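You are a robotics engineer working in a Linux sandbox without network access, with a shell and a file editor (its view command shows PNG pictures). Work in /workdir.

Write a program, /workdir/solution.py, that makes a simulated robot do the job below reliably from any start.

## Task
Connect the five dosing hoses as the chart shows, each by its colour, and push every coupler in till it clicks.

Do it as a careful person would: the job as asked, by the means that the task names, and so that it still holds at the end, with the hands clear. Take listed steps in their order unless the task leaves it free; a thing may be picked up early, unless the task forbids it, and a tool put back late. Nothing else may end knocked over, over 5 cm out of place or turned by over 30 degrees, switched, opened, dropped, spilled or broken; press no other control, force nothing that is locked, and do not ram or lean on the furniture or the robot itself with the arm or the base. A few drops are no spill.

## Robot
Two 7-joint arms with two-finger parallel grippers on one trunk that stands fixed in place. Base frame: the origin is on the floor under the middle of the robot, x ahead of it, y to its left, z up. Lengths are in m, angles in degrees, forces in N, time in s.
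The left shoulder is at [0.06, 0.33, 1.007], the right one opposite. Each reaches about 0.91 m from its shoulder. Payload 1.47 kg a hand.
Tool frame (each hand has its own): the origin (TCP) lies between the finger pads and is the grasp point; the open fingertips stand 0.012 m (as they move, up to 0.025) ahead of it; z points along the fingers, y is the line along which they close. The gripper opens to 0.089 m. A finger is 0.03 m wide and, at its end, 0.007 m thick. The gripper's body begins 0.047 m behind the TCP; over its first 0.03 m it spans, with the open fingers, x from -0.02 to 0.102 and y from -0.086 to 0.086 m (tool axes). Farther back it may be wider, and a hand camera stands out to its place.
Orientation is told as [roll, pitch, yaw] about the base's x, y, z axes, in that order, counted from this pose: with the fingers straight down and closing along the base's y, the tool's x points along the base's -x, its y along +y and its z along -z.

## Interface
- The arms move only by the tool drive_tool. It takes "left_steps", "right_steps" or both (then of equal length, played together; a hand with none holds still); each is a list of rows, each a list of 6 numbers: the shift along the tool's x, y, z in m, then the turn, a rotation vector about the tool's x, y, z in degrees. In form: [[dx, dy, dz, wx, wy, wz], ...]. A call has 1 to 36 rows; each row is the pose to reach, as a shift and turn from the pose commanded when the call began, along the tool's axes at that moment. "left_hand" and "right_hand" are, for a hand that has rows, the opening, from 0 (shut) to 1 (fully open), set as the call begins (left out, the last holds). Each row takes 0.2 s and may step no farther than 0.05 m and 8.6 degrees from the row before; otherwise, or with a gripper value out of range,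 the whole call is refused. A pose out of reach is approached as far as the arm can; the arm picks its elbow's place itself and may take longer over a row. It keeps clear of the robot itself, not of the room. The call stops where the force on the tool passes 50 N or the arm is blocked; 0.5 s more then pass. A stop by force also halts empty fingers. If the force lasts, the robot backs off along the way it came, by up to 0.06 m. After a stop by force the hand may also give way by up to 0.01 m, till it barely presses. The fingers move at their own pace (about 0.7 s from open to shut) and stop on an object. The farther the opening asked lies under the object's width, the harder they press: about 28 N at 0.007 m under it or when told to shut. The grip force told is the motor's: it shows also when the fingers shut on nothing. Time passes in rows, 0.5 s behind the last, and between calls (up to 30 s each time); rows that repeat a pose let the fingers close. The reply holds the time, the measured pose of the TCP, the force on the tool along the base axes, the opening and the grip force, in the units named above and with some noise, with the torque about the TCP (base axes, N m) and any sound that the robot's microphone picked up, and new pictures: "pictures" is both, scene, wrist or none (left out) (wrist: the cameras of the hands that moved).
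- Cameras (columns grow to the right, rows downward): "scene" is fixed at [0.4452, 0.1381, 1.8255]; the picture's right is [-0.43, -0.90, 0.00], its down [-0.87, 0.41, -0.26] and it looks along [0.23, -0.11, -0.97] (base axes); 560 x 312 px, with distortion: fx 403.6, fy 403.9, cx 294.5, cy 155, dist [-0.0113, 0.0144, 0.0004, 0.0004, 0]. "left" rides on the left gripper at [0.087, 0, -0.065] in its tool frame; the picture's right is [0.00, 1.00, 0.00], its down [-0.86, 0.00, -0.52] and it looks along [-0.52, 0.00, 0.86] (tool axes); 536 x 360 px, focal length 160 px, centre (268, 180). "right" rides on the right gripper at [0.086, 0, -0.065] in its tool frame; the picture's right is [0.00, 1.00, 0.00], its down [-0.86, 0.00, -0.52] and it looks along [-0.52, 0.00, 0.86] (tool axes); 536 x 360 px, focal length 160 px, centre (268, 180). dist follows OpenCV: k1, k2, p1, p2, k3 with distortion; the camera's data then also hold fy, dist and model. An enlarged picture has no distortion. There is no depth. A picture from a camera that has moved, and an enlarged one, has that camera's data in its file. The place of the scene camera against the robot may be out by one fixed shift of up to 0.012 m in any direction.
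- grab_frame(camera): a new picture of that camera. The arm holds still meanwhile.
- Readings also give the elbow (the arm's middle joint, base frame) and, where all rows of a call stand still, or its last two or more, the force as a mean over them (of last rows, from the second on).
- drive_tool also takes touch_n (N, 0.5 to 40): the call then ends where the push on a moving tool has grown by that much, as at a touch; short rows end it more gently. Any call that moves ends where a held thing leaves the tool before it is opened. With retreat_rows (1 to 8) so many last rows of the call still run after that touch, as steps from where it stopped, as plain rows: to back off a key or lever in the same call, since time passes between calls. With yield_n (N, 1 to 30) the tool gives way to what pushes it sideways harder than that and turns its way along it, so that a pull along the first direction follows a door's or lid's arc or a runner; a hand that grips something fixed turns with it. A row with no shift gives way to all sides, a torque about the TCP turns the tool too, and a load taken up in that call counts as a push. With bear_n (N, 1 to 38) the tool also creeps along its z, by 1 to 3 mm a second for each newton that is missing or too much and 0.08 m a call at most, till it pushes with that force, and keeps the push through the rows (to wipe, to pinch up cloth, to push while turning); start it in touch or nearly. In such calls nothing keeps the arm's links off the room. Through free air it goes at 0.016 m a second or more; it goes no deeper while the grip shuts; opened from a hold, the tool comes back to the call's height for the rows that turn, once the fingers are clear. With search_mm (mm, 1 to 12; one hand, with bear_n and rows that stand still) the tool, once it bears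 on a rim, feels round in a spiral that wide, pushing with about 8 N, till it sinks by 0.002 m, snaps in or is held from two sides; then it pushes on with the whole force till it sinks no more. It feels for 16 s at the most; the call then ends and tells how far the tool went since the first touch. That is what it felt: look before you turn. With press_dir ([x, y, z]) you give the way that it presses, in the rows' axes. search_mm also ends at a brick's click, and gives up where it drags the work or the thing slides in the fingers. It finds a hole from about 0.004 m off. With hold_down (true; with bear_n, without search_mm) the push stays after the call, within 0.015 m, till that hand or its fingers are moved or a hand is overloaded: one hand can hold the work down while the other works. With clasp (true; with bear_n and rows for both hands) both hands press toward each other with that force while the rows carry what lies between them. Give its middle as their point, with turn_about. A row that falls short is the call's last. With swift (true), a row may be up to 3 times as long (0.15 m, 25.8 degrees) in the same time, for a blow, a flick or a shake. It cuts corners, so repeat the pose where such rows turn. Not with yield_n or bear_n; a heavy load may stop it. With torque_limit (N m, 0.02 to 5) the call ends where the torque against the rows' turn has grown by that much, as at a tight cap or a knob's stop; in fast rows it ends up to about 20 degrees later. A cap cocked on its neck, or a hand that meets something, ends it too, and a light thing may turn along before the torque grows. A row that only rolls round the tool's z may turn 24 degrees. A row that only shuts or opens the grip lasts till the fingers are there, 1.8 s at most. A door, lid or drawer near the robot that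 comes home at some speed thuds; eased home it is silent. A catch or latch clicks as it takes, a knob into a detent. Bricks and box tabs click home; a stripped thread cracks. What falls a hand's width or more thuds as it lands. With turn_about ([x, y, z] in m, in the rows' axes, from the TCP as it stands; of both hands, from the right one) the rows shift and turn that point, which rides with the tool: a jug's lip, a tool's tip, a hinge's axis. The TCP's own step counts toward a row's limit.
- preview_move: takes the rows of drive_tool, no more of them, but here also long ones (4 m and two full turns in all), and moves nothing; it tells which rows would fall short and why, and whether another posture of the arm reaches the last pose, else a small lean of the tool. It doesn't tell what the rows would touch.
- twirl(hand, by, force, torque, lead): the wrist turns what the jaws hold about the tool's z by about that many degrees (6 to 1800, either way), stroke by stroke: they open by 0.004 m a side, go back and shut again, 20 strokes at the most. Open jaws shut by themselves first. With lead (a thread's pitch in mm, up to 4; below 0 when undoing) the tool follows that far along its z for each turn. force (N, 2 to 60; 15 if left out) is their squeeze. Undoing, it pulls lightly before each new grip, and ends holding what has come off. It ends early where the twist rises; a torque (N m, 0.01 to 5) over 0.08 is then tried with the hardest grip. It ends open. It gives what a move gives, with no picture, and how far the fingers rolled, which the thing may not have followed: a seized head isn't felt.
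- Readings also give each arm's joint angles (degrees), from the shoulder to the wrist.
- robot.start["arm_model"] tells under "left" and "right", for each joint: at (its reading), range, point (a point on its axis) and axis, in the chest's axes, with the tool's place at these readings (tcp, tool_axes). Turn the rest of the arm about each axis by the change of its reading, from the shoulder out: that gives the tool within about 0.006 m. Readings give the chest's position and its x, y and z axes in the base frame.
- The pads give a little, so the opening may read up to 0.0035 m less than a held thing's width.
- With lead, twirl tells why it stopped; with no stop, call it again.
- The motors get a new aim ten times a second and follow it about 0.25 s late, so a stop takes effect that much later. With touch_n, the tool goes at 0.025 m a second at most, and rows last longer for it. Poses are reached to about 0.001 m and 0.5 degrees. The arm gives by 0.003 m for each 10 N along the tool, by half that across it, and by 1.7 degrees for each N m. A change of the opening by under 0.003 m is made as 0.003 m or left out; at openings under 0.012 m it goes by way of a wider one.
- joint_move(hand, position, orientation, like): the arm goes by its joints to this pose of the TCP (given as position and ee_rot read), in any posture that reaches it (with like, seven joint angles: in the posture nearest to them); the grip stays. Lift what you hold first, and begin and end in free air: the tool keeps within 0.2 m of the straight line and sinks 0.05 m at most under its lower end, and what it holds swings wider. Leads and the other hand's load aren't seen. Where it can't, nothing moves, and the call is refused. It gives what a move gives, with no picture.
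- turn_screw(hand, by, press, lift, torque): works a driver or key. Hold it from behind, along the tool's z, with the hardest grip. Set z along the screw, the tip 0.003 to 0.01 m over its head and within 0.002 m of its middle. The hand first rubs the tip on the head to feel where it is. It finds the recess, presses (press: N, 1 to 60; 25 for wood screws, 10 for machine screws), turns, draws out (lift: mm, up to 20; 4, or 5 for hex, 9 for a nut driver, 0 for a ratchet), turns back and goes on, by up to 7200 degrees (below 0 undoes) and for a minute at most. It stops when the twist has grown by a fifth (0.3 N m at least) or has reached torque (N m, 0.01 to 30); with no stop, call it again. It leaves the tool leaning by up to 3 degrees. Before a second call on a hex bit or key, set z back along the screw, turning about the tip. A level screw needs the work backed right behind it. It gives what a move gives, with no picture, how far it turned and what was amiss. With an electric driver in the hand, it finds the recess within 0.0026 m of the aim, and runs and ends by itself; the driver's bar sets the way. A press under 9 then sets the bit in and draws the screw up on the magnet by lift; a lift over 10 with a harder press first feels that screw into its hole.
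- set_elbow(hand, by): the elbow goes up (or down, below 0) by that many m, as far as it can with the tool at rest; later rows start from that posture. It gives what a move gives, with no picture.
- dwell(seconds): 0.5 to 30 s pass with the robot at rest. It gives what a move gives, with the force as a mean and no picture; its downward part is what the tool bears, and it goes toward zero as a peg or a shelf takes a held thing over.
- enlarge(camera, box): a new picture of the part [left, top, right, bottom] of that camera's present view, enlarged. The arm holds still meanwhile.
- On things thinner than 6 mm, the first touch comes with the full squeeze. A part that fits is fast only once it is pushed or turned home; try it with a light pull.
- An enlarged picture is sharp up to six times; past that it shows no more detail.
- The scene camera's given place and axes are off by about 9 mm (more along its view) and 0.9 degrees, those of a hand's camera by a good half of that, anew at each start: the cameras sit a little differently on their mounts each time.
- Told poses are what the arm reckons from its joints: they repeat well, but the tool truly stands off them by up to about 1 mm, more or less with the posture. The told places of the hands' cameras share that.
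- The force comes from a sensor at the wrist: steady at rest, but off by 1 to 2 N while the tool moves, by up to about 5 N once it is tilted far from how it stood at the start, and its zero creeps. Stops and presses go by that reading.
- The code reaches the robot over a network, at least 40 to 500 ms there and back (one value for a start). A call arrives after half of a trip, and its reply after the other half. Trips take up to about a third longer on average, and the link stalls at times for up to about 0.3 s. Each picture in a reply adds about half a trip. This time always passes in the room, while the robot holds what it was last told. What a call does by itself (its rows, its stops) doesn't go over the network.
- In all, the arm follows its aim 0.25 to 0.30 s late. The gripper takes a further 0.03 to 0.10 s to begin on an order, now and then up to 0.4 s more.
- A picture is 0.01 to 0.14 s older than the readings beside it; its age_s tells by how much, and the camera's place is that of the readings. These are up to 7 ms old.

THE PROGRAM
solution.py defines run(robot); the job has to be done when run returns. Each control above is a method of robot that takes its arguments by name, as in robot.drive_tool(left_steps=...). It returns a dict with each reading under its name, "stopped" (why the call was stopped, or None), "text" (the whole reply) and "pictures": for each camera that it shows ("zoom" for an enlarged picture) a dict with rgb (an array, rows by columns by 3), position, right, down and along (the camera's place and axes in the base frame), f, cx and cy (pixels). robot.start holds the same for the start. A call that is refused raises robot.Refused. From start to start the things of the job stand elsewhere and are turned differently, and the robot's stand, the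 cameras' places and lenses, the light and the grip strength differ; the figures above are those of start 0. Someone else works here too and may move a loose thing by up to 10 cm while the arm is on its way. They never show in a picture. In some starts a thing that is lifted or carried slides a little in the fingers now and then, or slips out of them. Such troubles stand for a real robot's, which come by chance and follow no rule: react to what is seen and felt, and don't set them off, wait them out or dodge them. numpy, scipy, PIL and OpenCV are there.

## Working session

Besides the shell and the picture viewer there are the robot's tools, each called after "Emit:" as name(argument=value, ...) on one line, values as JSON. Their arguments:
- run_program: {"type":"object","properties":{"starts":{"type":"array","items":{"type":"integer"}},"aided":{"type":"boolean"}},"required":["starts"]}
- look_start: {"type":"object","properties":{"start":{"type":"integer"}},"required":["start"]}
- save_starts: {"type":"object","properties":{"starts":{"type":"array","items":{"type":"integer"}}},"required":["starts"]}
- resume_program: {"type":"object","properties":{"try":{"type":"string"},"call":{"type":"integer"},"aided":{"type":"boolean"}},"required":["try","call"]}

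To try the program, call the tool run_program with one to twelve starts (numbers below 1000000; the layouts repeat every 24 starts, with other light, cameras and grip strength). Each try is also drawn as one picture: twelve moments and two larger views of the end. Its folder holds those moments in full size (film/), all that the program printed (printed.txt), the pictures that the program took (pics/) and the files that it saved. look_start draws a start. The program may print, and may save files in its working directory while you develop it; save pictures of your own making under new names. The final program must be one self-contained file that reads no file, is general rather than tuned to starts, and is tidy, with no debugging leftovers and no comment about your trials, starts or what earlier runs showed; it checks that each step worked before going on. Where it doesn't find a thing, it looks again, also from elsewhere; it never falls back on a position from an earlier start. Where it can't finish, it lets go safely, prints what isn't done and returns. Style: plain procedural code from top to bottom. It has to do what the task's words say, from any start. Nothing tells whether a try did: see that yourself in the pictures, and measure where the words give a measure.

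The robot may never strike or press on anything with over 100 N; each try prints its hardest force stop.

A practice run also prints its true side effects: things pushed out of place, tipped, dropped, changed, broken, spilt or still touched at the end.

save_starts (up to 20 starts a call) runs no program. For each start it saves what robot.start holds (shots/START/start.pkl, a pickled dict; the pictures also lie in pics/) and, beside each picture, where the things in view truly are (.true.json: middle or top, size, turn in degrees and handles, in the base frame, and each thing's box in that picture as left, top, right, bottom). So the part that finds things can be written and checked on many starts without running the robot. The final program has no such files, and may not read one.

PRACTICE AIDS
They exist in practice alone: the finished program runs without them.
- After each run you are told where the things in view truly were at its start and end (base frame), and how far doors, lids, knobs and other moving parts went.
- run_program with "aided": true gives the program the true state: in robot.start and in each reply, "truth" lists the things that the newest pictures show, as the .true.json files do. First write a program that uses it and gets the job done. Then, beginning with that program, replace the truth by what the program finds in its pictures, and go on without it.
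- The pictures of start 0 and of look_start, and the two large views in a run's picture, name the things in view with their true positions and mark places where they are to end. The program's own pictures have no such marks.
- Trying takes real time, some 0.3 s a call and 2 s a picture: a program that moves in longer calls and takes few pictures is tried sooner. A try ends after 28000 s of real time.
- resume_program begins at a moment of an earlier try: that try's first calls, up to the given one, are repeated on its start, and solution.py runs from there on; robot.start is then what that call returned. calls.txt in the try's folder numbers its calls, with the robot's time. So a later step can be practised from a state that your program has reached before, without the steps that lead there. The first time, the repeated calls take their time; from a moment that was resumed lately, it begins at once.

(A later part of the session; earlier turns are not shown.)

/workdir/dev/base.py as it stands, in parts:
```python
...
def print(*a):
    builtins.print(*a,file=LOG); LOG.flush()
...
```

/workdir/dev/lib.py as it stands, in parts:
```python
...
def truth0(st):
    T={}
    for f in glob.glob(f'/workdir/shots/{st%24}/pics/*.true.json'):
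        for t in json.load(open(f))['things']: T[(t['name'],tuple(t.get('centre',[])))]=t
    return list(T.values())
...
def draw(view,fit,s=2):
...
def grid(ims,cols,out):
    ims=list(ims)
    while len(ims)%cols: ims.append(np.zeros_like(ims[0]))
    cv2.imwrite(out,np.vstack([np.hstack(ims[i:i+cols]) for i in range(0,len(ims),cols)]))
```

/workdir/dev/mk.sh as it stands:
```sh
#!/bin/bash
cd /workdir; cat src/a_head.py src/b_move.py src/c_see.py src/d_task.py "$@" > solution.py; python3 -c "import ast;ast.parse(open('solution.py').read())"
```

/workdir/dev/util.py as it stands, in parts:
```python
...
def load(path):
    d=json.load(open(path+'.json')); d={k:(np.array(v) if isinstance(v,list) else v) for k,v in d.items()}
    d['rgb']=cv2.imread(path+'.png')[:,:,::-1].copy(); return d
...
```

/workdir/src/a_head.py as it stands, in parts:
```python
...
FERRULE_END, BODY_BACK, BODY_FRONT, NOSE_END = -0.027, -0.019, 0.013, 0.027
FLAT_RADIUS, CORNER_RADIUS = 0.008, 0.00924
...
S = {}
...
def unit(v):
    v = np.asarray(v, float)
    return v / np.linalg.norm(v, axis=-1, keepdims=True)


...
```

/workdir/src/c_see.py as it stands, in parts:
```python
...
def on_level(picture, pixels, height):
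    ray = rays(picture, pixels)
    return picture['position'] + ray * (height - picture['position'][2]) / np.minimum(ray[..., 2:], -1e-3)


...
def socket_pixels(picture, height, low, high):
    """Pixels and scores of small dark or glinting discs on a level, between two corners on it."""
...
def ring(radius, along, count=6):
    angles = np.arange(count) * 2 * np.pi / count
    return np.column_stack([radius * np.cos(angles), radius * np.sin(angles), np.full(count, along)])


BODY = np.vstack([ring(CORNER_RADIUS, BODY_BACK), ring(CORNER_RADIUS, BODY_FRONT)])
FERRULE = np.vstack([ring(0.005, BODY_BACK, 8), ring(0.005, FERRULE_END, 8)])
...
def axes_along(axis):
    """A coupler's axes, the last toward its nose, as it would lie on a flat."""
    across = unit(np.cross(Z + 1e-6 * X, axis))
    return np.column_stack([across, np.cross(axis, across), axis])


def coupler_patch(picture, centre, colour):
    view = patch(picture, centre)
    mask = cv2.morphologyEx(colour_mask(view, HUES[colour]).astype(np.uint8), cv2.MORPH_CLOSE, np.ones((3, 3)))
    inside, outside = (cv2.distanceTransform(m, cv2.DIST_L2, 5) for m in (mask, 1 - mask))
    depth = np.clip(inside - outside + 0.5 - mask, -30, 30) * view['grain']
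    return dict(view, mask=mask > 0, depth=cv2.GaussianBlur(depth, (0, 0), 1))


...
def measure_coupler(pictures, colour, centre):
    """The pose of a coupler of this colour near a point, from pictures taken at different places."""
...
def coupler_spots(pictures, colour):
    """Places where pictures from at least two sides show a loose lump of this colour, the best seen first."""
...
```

```bash
cd /workdir && cat >> dev/lib.py <<'E'
def loaddata(run):
    def un(v):
        if isinstance(v,dict): return {k:(cv2.imdecode(x,1) if k=='rgb' else un(x)) for k,x in v.items()}
        if isinstance(v,list): return [un(x) for x in v]
        return v
    return un(pickle.load(open(f'/workdir/runs/{run}/data.pkl','rb')))
def restore(d):
    S.clear(); S.update(d['state'])
E
cat > dev/t8.py <<'E'
exec(open('dev/lib.py').read())
ims=[]
for st in (6,13,8):
    D=loaddata(f'010_start{st}')
    for d in D:
        if d['kind']!='look': continue
        restore(d); c=d['colour']
        sp=coupler_spots(d['wide'],c); p=min(sp,key=lambda p:np.linalg.norm(p-d['guess']))
        t=time.time(); f=measure_coupler(d['close'][:2],c,p)
        tr=min([np.array(x['centre']) for x in truth0(st) if x['name']==c+' coupler'],key=lambda x:np.linalg.norm(x-f['centre']))
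        print(st,c,len(sp),p,f['centre'],((f['centre']-tr)*1000).round(1),f['axis'].round(3),round(f['match'],2),round(time.time()-t,1))
        ims+=[draw(coupler_patch(q,f['centre'],c),f,3)[120:480,120:480] for q in d['close']]
grid(ims,6,'v/m.png')
E
python3 dev/t8.py; grep -h " foot" runs/010_*/log.txt | cut -c1-200
```

```text
6 purple 2 [0.5841 0.4457 0.749 ] [0.5842 0.449  0.7474] [ 0.2  1.  -0.6] [0.059 0.996 0.059] 0.84 0.1
6 green 2 [ 0.6583 -0.4398  0.7508] [ 0.6592 -0.4427  0.7471] [ 1.2  0.3 -0.9] [-0.016 -1.    -0.019] 0.87 0.1
13 purple 2 [0.583  0.4581 0.7481] [0.5826 0.4608 0.748 ] [-0.4 -0.2 -0. ] [0.002 0.999 0.033] 0.83 0.1
13 green 2 [ 0.6807 -0.4387  0.7468] [ 0.6807 -0.4413  0.7459] [-2.3 -0.3 -2.1] [ 0.079 -0.997 -0.015] 0.87 0.1
8 purple 2 [0.5886 0.3298 0.7493] [0.5887 0.3326 0.7479] [-0.3  0.6 -0.1] [0.024 0.999 0.028] 0.88 0.1
8 green 2 [ 0.6216 -0.5344  0.7505] [ 0.6219 -0.5372  0.7482] [ 0.9 -0.2  0.2] [-0.033 -0.993 -0.116] 0.82 0.1
  37.5 foot [ 0.7281 -0.4154  0.7376] {'left': array([ 0.0065,  0.0006, -0.003 , -0.0035, -0.0121,  0.0095]), 'right': array([-0.0026, -0.001 , -0.0025, -0.0055,  0.002 ,  0.0081])} {'yellow': [0, 2],
  33.4 foot [ 0.731  -0.4145  0.7406] {'left': array([ 0.0001, -0.004 ,  0.0049,  0.0017, -0.0112,  0.0074]), 'right': array([-0.0022,  0.0003,  0.0057, -0.0014, -0.0047,  0.0014])} {'yellow': [0, 2],
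  36.8 foot [ 0.7324 -0.5158  0.7407] {'left': array([-0.0006, -0.0001,  0.0144, -0.    , -0.0055, -0.0027]), 'right': array([-0.0002, -0.004 , -0.0065, -0.0044, -0.007 , -0.0031])} {'yellow': [0, 2],
```

View /workdir/v/m.png

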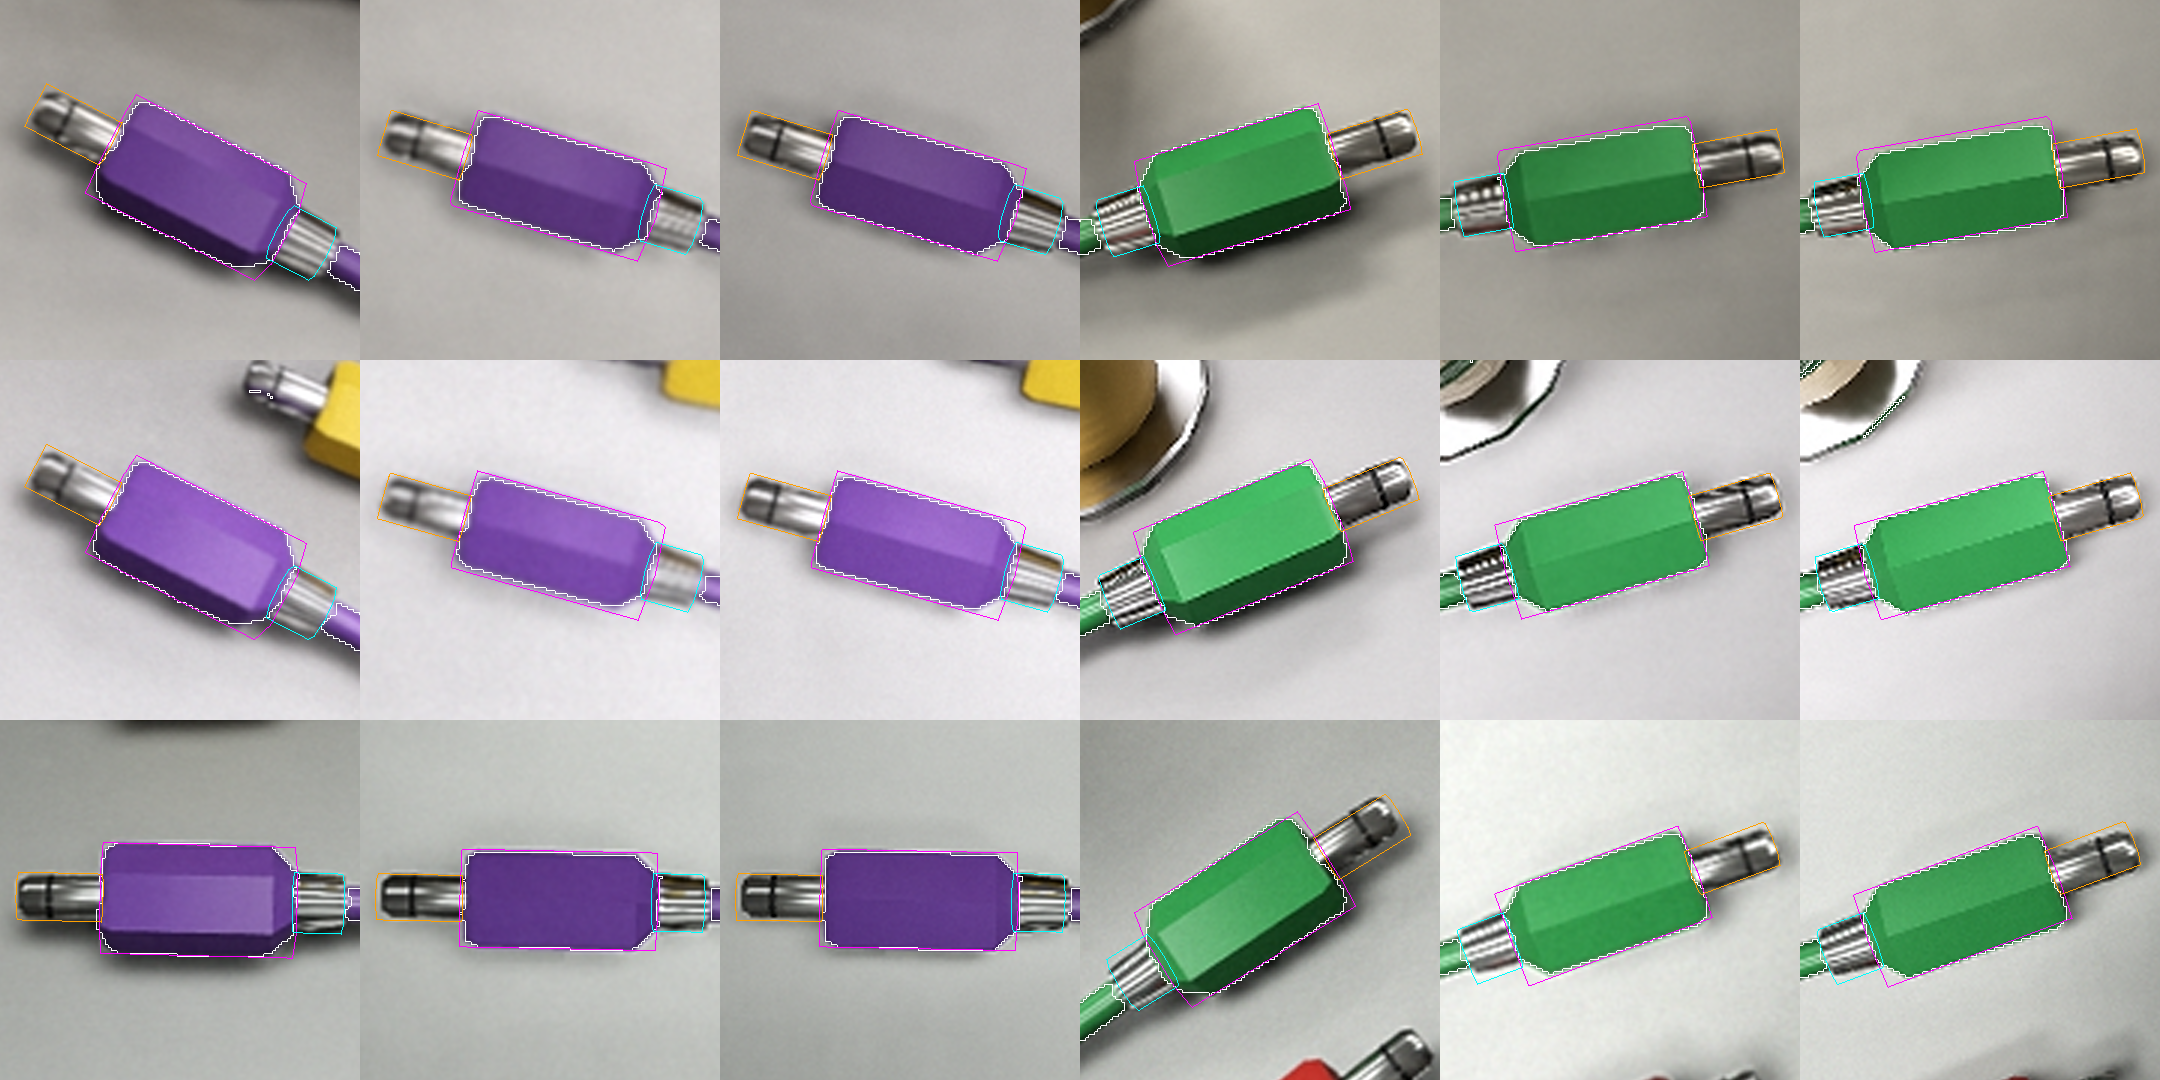

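```bash
cd /workdir && python3 - <<'E'
s=open('src/c_see.py').read()
s=s.replace("BODY = np.vstack([ring(CORNER_RADIUS, BODY_BACK), ring(CORNER_RADIUS, BODY_FRONT)])",
"BODY = np.vstack([ring(0.0058, BODY_BACK), ring(CORNER_RADIUS, BODY_BACK + 0.0037), ring(CORNER_RADIUS, BODY_FRONT - 0.0003)])")
s=s.replace('''    """A coupler's axes, the last toward its nose, as it would lie on a flat."""
    across = unit(np.cross(Z + 1e-6 * X, axis))
    return np.column_stack([across, np.cross(axis, across), axis])''','''    """Axes for a coupler, the last toward its nose."""
    across = unit(np.cross(Z + 1e-6 * X, axis))
    return np.column_stack([np.cross(across, axis), across, axis])''')
open('src/c_see.py','w').write(s)
E
python3 dev/t8.py; cat > dev/t9.py <<'E'
exec(open('dev/lib.py').read())
def unmount(p,o):
    A=np.column_stack([p['right'],p['down'],p['along']])@Rot.from_rotvec(o[3:]).as_matrix().T
    return dict(p,position=p['position']-A@o[:3],right=A[:,0],down=A[:,1],along=A[:,2])
for st in (6,13,8):
    d=loaddata(f'010_start{st}')[0]; restore(d); print(st,S['foot'])
    for p in d['pictures'][:8]:
        sp=socket_pixels(p,0.8,(0.6,-0.7),(0.9,0.45)); out=''
        for s in S['sockets'][2:]:
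            e=on_level(p,sp[:,:2],s[2])-s; n=np.linalg.norm(e,axis=1); i=n.argmin()
            u,v=np.round(sp[i,:2]).astype(int)
            out+=' %+.1f,%+.1f%s(%2d)'%(e[i,0]*1e3,e[i,1]*1e3,'g' if p['rgb'][v,u].max()>170 else 'd',sp[i,2]*100) if n[i]<0.003 else '       -       '
        print(p['hand'][0],out)
E
python3 dev/t9.py
```

```text
6 purple 2 [0.5841 0.4457 0.749 ] [0.5844 0.4487 0.7468] [ 0.4  0.7 -1.2] [ 0.082  0.996 -0.022] 0.88 0.1
6 green 2 [ 0.6583 -0.4398  0.7508] [ 0.6588 -0.4425  0.748 ] [ 0.8  0.5 -0. ] [-0.025 -1.    -0.008] 0.9 0.1
13 purple 2 [0.583  0.4581 0.7481] [0.5826 0.4611 0.7479] [-0.4  0.1 -0.1] [-0.001  1.     0.021] 0.86 0.1
13 green 2 [ 0.6807 -0.4387  0.7468] [ 0.6807 -0.4414  0.7459] [-2.3 -0.4 -2.1] [ 0.085 -0.996 -0.013] 0.89 0.1
8 purple 2 [0.5886 0.3298 0.7493] [0.5891 0.3325 0.7471] [ 0.1  0.5 -0.9] [0.025 0.999 0.036] 0.89 0.1
8 green 2 [ 0.6216 -0.5344  0.7505] [ 0.6218 -0.537   0.7485] [ 0.8 -0.   0.5] [-0.054 -0.998 -0.024] 0.88 0.1
6 [ 0.731  -0.4145  0.7406]
r        -        -0.1,-0.0d(78) -0.1,-0.1d(78) +0.0,-0.2d(77) -0.1,-0.0d(48) +0.1,-0.0d(46) +0.0,-0.0d(38) +0.1,+0.4d(32)
r        -              -              -        -0.5,-0.1d(59) -0.2,+0.0d(52) -0.1,-0.1d(53) +0.1,-0.1d(50)       -       
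r  +0.0,+0.3d(79) +0.0,+0.2d(77) -0.1,+0.5d(37)       -              -        -0.1,-0.4d(56) +0.0,-0.0d(58) -0.2,-0.3d(66)
r        -        +0.5,-0.8d(25) -0.1,+0.2d(69) -0.1,+0.2d(73) +0.1,+0.1d(56)       -        +0.1,+0.0d(57) +0.0,-0.1d(64)
l  -0.1,-0.2d(47) -0.1,-0.1d(57) -0.1,-0.0d(66) -0.0,+0.1d(72)       -              -              -              -       
l  +0.2,-0.2d(50) +0.3,+0.1d(39)       -              -              -              -              -              -       
l        -              -        +0.0,-0.1d(56) +0.0,-0.1d(55) +0.2,+0.1d(39) +0.2,-0.1d(38) +0.0,-0.0d(35)       -       
l  -0.2,+0.1d(55) -0.1,+0.2d(50) -0.2,+0.3d(41) +0.0,+0.5d(35) +0.3,+0.8d(17)       -              -              -       
13 [ 0.7281 -0.4154  0.7376]
r        -        -0.3,+0.1d(81) -0.2,-0.0d(81) -0.1,+0.0d(84) +0.0,-0.1d(70) +0.0,-0.1d(68) +0.4,-0.4d(69) +0.6,-0.2d(54)
r        -              -              -        -1.1,-0.9d(81) -0.6,-1.0d(66) -0.7,-1.1d(55) -0.3,-1.2d(39)       -       
r  -0.9,+0.5d(85) -0.6,+0.1d(86) -0.2,-0.1d(43)       -        +0.1,-1.1d(35) +0.5,-0.8d(72) +0.7,-0.8d(72) +1.1,-1.2d(72)
r        -        -2.8,-0.1d(47) -2.5,+0.2d(83) -1.9,+0.0d(85) -1.4,+0.4d(68)       -        -0.8,+0.8d(70) -0.5,+1.2d(73)
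l  +1.6,+2.0d(41) +1.2,+0.9d(48) +0.5,+0.2d(60) -0.1,+0.1d(67)       -              -              -              -       
l  +2.6,-0.9d(42)       -              -              -              -              -              -              -       
l        -              -        +0.2,-0.7d(47) +0.1,-0.9d(47) -0.2,-0.4d(33) -0.2,-0.1d(32) -0.3,+0.2d(31)       -       
l  +1.3,+1.6d(45) +1.2,+0.6d(41) +1.0,-0.3d(36) +0.8,-0.5d(28) +0.3,-0.2d(16) +0.3,+0.5d(15)       -              -       
8 [ 0.7324 -0.5158  0.7407]
r  +0.4,-0.1d(80) +0.3,-0.4d(78) +0.3,-0.7d(74) +0.2,-0.7d(61) -0.1,-0.2d(39) -0.2,+0.1d(34) +0.2,+0.0d(20)       -       
r        -              -        -0.3,-0.4d(62) -0.1,-0.1d(73) +0.1,+0.1d(46) +0.2,-0.1d(47)       -              -       
r  +0.1,-0.3d(72) -0.1,+0.7g(21)       -              -        -0.0,-0.0d(54) -0.0,+0.1d(56) -0.1,+0.1d(52) -0.2,-0.1d(58)
r  +0.3,-0.1d(58) +0.2,-0.1d(63) +0.2,+0.2d(72) +0.0,+0.2d(74) +0.3,+0.1d(56) +0.4,-0.3d(59) +0.3,-0.4d(56)       -       
l  -0.4,-0.2d(78) -0.3,+0.0d(79) -0.2,+0.1d(79) -0.0,-0.1d(80)       -              -              -              -       
l  +0.2,+0.9d(79) +0.1,+1.2d(73)       -              -              -              -              -              -       
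l        -              -        -0.1,+0.3d(75) -0.1,+0.3d(80) -0.1,+0.1d(62) -0.1,-0.0d(60) -0.1,-0.1d(56)       -       
l  -0.5,+0.3d(78) -0.4,+0.4d(79) -0.3,+0.4d(68) -0.2,+0.2d(65) -0.2,-0.2d(42) -0.0,-0.9d(31)       -              -       
```

```bash
cd /workdir && ls -la . src dev && cat src/a_head.py
```

```text
.:
total 76
drwxr-xr-x  9 agent agent  4096 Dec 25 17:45 .
drwxr-xr-x 22 root  root   4096 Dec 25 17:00 ..
drwxr-xr-x  2 agent agent  4096 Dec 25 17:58 dev
drwxr-xr-x  2 agent agent  4096 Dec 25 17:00 pics
drwxr-xr-x 18 agent agent  4096 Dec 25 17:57 runs
drwxr-xr-x 26 agent agent  4096 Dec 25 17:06 shots
-rw-r--r--  1 agent agent 37943 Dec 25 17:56 solution.py
drwxr-xr-x  2 agent agent  4096 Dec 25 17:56 src
drwxr-xr-x  3 agent agent  4096 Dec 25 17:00 start0
drwxr-xr-x  2 agent agent  4096 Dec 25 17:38 v

dev:
total 22744
drwxr-xr-x 2 agent agent    4096 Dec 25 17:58 .
drwxr-xr-x 9 agent agent    4096 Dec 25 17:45 ..
-rw-r--r-- 1 agent agent    2643 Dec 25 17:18 base.py
-rw-r--r-- 1 agent agent 5793051 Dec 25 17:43 cal0.pkl
-rw-r--r-- 1 agent agent 5793126 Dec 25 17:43 cal15.pkl
-rw-r--r-- 1 agent agent 5793078 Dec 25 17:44 cal23.pkl
-rw-r--r-- 1 agent agent 5793027 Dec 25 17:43 cal9.pkl
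-rw-r--r-- 1 agent agent    1147 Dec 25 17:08 e1.py
-rw-r--r-- 1 agent agent    1220 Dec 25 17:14 e2.py
-rw-r--r-- 1 agent agent    2296 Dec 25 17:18 e3.py
-rw-r--r-- 1 agent agent    2636 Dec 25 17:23 e4.py
-rw-r--r-- 1 agent agent     916 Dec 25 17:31 e5.py
-rw-r--r-- 1 agent agent    1541 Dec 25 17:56 fake.py
-rw-r--r-- 1 agent agent    2507 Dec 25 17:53 hook.py
-rw-r--r-- 1 agent agent    1488 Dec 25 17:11 kin.py
-rw-r--r-- 1 agent agent    1936 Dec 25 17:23 kin2.py
-rw-r--r-- 1 agent agent    1930 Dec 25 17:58 lib.py
-rwxr-xr-x 1 agent agent     166 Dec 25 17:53 mk.sh
-rw-r--r-- 1 agent agent     836 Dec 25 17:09 mont.py
-rw-r--r-- 1 agent agent    2179 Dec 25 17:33 t1.py
-rw-r--r-- 1 agent agent    2119 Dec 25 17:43 t2.py
-rw-r--r-- 1 agent agent     930 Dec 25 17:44 t3.py
-rw-r--r-- 1 agent agent    1145 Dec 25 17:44 t4.py
-rw-r--r-- 1 agent agent     603 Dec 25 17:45 t5.py
-rw-r--r-- 1 agent agent    1300 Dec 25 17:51 t6.py
-rw-r--r-- 1 agent agent     518 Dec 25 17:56 t7.py
-rw-r--r-- 1 agent agent     715 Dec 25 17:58 t8.py
-rw-r--r-- 1 agent agent     765 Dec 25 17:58 t9.py
-rw-r--r-- 1 agent agent     607 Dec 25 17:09 util.py
-rw-r--r-- 1 agent agent     919 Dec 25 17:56 x1.py

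src:
total 48
drwxr-xr-x 2 agent agent  4096 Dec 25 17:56 .
drwxr-xr-x 9 agent agent  4096 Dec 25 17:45 ..
-rw-r--r-- 1 agent agent  6212 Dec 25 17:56 a_head.py
-rw-r--r-- 1 agent agent  6905 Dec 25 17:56 b_move.py
-rw-r--r-- 1 agent agent 17844 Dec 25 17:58 c_see.py
-rw-r--r-- 1 agent agent  3574 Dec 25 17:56 d_task.py
"""Connects the five dosing hoses as the chart shows and pushes every coupler home."""
import cv2
import numpy as np
from scipy import ndimage
from scipy.optimize import least_squares
from scipy.spatial.transform import Rotation as Rot

X, Y, Z = np.eye(3)
SIDE = {'left': 1, 'right': -1}
TOOL_DOWN = np.diag([-1.0, 1.0, -1.0])
HUES = {'yellow': (41, 72), 'blue': (211, 236), 'red': (-18, 11), 'purple': (252, 292), 'green': (115, 162)}

# A coupler, along its axis from its middle toward the nose: hose, ferrule, coloured hexagon, nose.
FERRULE_END, BODY_BACK, BODY_FRONT, NOSE_END = -0.027, -0.019, 0.013, 0.027
FLAT_RADIUS, CORNER_RADIUS = 0.008, 0.00924

# The fixed sockets from left to right (pump, injector block, water point), measured from the foot of the
# water point, and the solid parts of the dosing station as boxes in the same measure.
FIXED_SOCKETS = np.array([[-0.004, y, 0.0703] for y in (0.541, 0.469, 0.381, 0.309)]
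                         + [[0.0, y, 0.0453] for y in (0.193, 0.140, 0.087)] + [[0.0, 0.0, 0.0703]])
TABLE = np.array([[-0.2, -0.07, -0.08], [0.45, 0.925, 0.0]])
FIXTURES = np.array([
    [[-0.040, 0.265, 0.0], [0.106, 0.585, 0.070]],    # pump
    [[0.035, 0.305, 0.0], [0.106, 0.545, 0.095]],     # its rotors
    [[-0.035, 0.060, 0.0], [0.025, 0.220, 0.045]],    # injector block
    [[0.025, 0.085, 0.0], [0.090, 0.195, 0.035]],     # its pipes
    [[-0.017, -0.012, 0.0], [0.017, 0.012, 0.070]],   # water point
    [[-0.012, -0.017, 0.0], [0.012, 0.017, 0.070]],
    [[0.130, -0.070, 0.0], [0.450, 0.600, 0.400]],    # room for the chart's stand
    [[-0.250, 0.930, -0.5], [0.450, 1.500, 0.190]],   # the machine beside the table
])
CAN_COLOURS = {'yellow': (41, 72), 'blue': (190, 214)}
CAN_HEIGHT = 0.156
CAN_BOXES = np.array([[[-0.034, -0.058, -0.156], [0.125, 0.058, -0.020]], [[-0.024, -0.024, -0.03], [0.024, 0.024, 0.0]],
                      [[0.030, -0.025, -0.03], [0.125, 0.025, 0.012]]])
PLUGGED_BOX = np.array([[-0.009, -0.009, 0.0], [0.009, 0.009, 0.055]])

FINGER_END = 0.025
PICK_GAP = 0.025
FULL_GAP = 0.089

# What is known so far: the robot's latest readings, the cameras' offsets, sockets, hoses.
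S = {}


# ---------------------------------------------------------------- geometry

def unit(v):
    v = np.asarray(v, float)
    return v / np.linalg.norm(v, axis=-1, keepdims=True)


def turn(axis, degrees):
    return Rot.from_rotvec(np.multiply.outer(np.radians(degrees), axis)).as_matrix()


def angle_between(a, b):
    return np.degrees(np.arccos(np.clip(np.sum(unit(a) * unit(b), -1), -1, 1)))


def tool_frame(roll, pitch, yaw):
    return Rot.from_euler('xyz', [roll, pitch, yaw], degrees=True).as_matrix() @ TOOL_DOWN


def grip_frame(axis, side, lean):
    """Tool axes for a coupler with this axis, taken from that side, the fingers leaning to its nose."""
    side = unit(side - np.dot(side, axis) * axis)
    cos, sin = np.cos(np.radians(lean)), np.sin(np.radians(lean))
    x, z = -axis * cos - side * sin, axis * sin - side * cos
    return np.column_stack([x, np.cross(z, x), z])


def between(start, end, share):
    """The pose that share of the way from one pose to another."""
    swing = Rot.from_matrix(start[1].T @ end[1]).as_rotvec()
    return start[0] + share * (end[0] - start[0]), start[1] @ Rot.from_rotvec(share * swing).as_matrix()


def swing_between(a, b):
    return np.degrees(Rot.from_matrix(a.T @ b).magnitude())


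# ---------------------------------------------------------------- the arms

def forward(hand, joints):
    """TCP places, tool axes, joint points and joint axes for rows of joint angles."""
    model = S['arm_model'][hand]
    change = np.radians(np.atleast_2d(joints) - model['at'])
    rot, shift = np.tile(np.eye(3), (len(change), 1, 1)), np.tile(S['chest'], (len(change), 1))
    points, axes = [], []
    for point, axis, angle in zip(np.array(model['point']), unit(model['axis']), change.T[:, :, None, None]):
        points.append(rot @ point + shift)
        axes.append(rot @ axis)
        skew = np.cross(np.eye(3), axis)
        rot = rot @ (np.eye(3) + np.sin(angle) * skew + (1 - np.cos(angle)) * skew @ skew)
        shift = points[-1] - rot @ point
    return rot @ model['tcp'] + shift, rot @ np.transpose(model['tool_axes']), np.stack(points, 1), np.stack(axes, 1)


def joint_limits(hand):
    low, high = np.transpose(S['arm_model'][hand]['range']) + [[4], [-4]]
    return np.maximum(low, [-120, -90, -80, 25, -85, -180, -180]), np.minimum(high, [120, 110, 80, 168, 85, 180, 180])


def inverse(hand, places, frames):
    """Joint angles (elbow up, forearm little rolled) for tool poses, and their strain: inf where out of reach."""
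    places, frames = np.reshape(places, (-1, 3)), np.reshape(frames, (-1, 3, 3))
    count = len(places)
    places, frames = np.tile(places, (2, 1)), np.tile(frames, (2, 1, 1))
    joints = np.repeat([[0.0, 20, 0, 100, 0, 55, 0], [0.0, 30, 0, 115, 0, -35, 0]], count, 0)
    low, high = joint_limits(hand)
    for left in np.linspace(1, 0, 40):
        place, frame, points, axes = forward(hand, joints)
        miss = np.hstack([places - place, 0.3 * Rot.from_matrix(frames @ frame.transpose(0, 2, 1)).as_rotvec()])
        slope = np.concatenate([np.cross(axes, place[:, None] - points), 0.3 * axes], 2)
        pull = (np.array([0, 0, 1, 0, 0.6, 0, 0]) * (0.08 * left ** 3 + 1e-4)) ** 2
        push = np.einsum('nij,nj->ni', slope, miss) - pull * np.radians(joints)
        slope[((joints <= low) & (push < 0)) | ((joints >= high) & (push > 0))] = 0
        push = np.einsum('nij,nj->ni', slope, miss) - pull * np.radians(joints)
        stiffness = slope @ slope.transpose(0, 2, 1) + np.diag(pull + 1e-4 * (left + 0.02))
        step = np.degrees(np.linalg.solve(stiffness, push[..., None])[..., 0])
        joints = np.clip(joints + step / np.maximum(1, np.abs(step).max(1, keepdims=True) / 25), low, high)
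    strain = (joints[:, 2] / 60) ** 2 + (joints[:, 4] / 80) ** 2
    strain += (np.clip(1 - np.minimum(joints - low, high - joints) / 15, 0, 1) ** 2).sum(1)
    strain[np.linalg.norm(miss, axis=1) > 0.001] = np.inf
    best = strain.reshape(2, count).argmin(0) * count + np.arange(count)
    return joints[best], strain[best]
```

```bash
cd /workdir && cat src/b_move.py
```

```text
def note(reply):
    S['now'].update(reply)
    return reply


def tool_pose(hand):
    return np.array(S['now'][hand + '_position'], float), tool_frame(*S['now'][hand + '_ee_rot'])


def hand_spheres(gap):
    """Spheres (x, y, z, radius) in the tool frame along the edges of fingers, linkage, body and camera."""
    half = gap / 2
    finger = [[0.015, half, FINGER_END, 0], [0.015, half + 0.007, FINGER_END, 0], [0.015, half + 0.007, 0.016, 0],
              [0.015, half + 0.013, 0.014, 0], [0.015, half + 0.016, -0.022, 0.001],
              [0.019, 0.053 + 0.86 * min(half, 0.03), -0.045, 0.002], [0.022, 0.052, -0.065, 0.004],
              [0.04, 0.052, -0.15, 0.006]]
    edges = [np.multiply(finger, [x, y, 1, 1]) for x in (-1, 0, 1) for y in (-1, 1)]
    edges += [[[x, -0.052, -0.048, 0.003], [x, 0.052, -0.048, 0.003]] for x in (-0.022, 0.022)]
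    edges += [[[-0.057, y, -0.086, 0.005], [-0.057, y, -0.122, 0.005]] for y in (-0.03, 0, 0.03)]
    edges += [[[0.04, 0, -0.1, 0.012], [0.094, 0, -0.083, 0.024]], [[0, 0, -0.16, 0.052], [0, 0, -0.27, 0.052]]]
    spheres = []
    for edge in edges:
        for a, b in zip(np.array(edge[:-1]), np.array(edge[1:])):
            spheres += list(np.linspace(a, b, 2 + int(np.linalg.norm(b - a) / (0.012 + 3 * a[3]))))
    return np.unique(np.round(spheres, 5), axis=0)


def fixture_boxes():
    boxes = list(S['foot'] + FIXTURES)
    for socket in S['sockets'][:2]:
        boxes += list(socket + CAN_BOXES) if np.isfinite(socket).all() else []
    return boxes


def box_distance(points, boxes):
    """How far points lie from the nearest box; below zero inside one."""
    nearest = np.full(np.shape(points)[:-1], np.inf)
    for low, high in boxes:
        out = np.maximum(low - points, points - high)
        nearest = np.minimum(nearest, np.linalg.norm(np.maximum(out, 0), axis=-1) + np.minimum(out.max(-1), 0))
    return nearest


def clearance(points, radii):
    """For each row of spheres, the room to the table and the room to the things on it."""
    things = fixture_boxes() + [S['sockets'][i] + PLUGGED_BOX for i in S['plugged']]
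    return ((box_distance(points, [S['foot'] + TABLE]) - radii).min(-1), (box_distance(points, things) - radii).min(-1))


def hand_clearance(places, frames, gap):
    spheres = hand_spheres(gap)
    return clearance(np.reshape(places, (-1, 1, 3)) + spheres[:, :3] @ np.reshape(frames, (-1, 3, 3)).transpose(0, 2, 1),
                     spheres[:, 3])


def arm_clearance(hand, joints, gap):
    if 'foot' not in S:
        return np.ones(len(joints))
    places, frames, points, axes = forward(hand, joints)
    forearm = points[:, 5, None] - axes[:, 4, None] * np.array([0, 0.06, 0.12, 0.2])[:, None]
    return np.min([*hand_clearance(places, frames, gap), *clearance(forearm, 0.055)], 0)


def glide(hand, place, frame=None, gap=None, stride=0.04, **options):
    """A straight move of the tool; returns the reply."""
    start, axes = tool_pose(hand)
    swing = np.zeros(3) if frame is None else Rot.from_matrix(axes.T @ frame).as_rotvec(degrees=True)
    step = np.r_[axes.T @ (place - start), swing]
    count = int(min(35, 1 + max(np.linalg.norm(step[:3]) / stride, np.linalg.norm(swing) / 7)))
    rows = [(step * (i + 1) / count).tolist() for i in range(count)]
    if gap is not None:
        options[hand + '_hand'] = gap / FULL_GAP
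    options[hand + '_steps'] = rows if 'touch_n' in options else rows + rows[-1:]
    reply = note(S['robot'].drive_tool(**options))
    if reply['stopped'] and 'touch_n' not in options:
        raise RuntimeError('the %s hand met something: %s' % (hand, reply['stopped']))
    return reply


def set_gap(hand, gap):
    note(S['robot'].drive_tool(**{hand + '_steps': [[0.0] * 6] * 2, hand + '_hand': gap / FULL_GAP}))
    return S['now'][hand + '_finger_gap']


def shifted(hand, joints, place):
    """The posture with the TCP moved to a place by shoulder and elbow alone."""
    joints, free = np.array(joints, float), [0, 1, 3]
    for _ in range(8):
        (now,), _, (points,), (axes,) = forward(hand, joints)
        slope = np.cross(axes, now - points)[free]
        joints[free] += np.degrees(np.linalg.solve(slope @ slope.T + 1e-3 * np.eye(3), slope @ (place - now)))
    return np.clip(joints, *joint_limits(hand))


def hop(hand, goal, pose=None, stray=0.12, splits=3):
    """Goes by the joints to a posture, in as many hops as it takes to stay clear and near the straight line."""
    gap = S['now'][hand + '_finger_gap']
    path = np.linspace(S['now'][hand + '_joint angles'], goal, 15)
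    places, frames = forward(hand, path)[:2]
    near = np.linalg.norm(places[:, None] - np.linspace(places[0], places[-1], 60), axis=2).min(1).max() < stray
    level = places[:, 2].min() > min(places[0, 2], places[-1, 2]) - min(0.03, stray / 2)
    room = arm_clearance(hand, path, gap)
    if (near and level and room.min() > min(0.025, room[0] - 0.004, room[-1] - 0.004)) or not splits:
        if room.min() < min(0.001, room[0] - 0.003, room[-1] - 0.003):
            raise RuntimeError('no clear way for the %s arm' % hand)
        place, frame = pose or (places[-1], frames[-1])
        angles = Rot.from_matrix(frame @ TOOL_DOWN).as_euler('xyz', degrees=True)
        try:
            reply = note(S['robot'].joint_move(hand=hand, position=place.tolist(), orientation=angles.tolist(),
                                               like=goal.tolist()))
        except S['robot'].Refused:
            if not splits:
                return glide(hand, place, frame)
        else:
            if reply['stopped']:
                raise RuntimeError('the %s arm met something: %s' % (hand, reply['stopped']))
            return reply
    middles = [shifted(hand, path[7], (places[0] + places[-1]) / 2 + k * np.array([-0.006, 0, 0.012])) for k in range(8)]
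    rooms = np.minimum(arm_clearance(hand, middles, gap), min(0.04, max(room[0], room[-1])))
    hop(hand, middles[rooms.argmax()], None, stray, splits - 1)
    return hop(hand, goal, pose, stray, splits - 1)


def travel(hand, place, frame, stray=0.12):
    (goal,), (strain,) = inverse(hand, place, frame)
    if not np.isfinite(strain):
        raise RuntimeError('the %s arm does not reach %s' % (hand, np.round(place, 2)))
    hop(hand, goal, (np.array(place, float), frame), stray)


def facing(hand, place, pitch):
    """Tool axes that point straight away from the shoulder, raised by an angle from straight down, camera on top."""
    away = place - S['chest'] - S['arm_model'][hand]['point'][0]
    return tool_frame(0, pitch, 180 + np.degrees(np.arctan2(away[1], away[0])))


def park(hand):
    place = np.array([0.38, SIDE[hand] * 0.52, 1.06])
    if np.linalg.norm(tool_pose(hand)[0] - place) > 0.02:
        travel(hand, place, facing(hand, place, 15))


def use(hand):
    """Gets the other arm out of this one's way."""
    park('left' if hand == 'right' else 'right')
```

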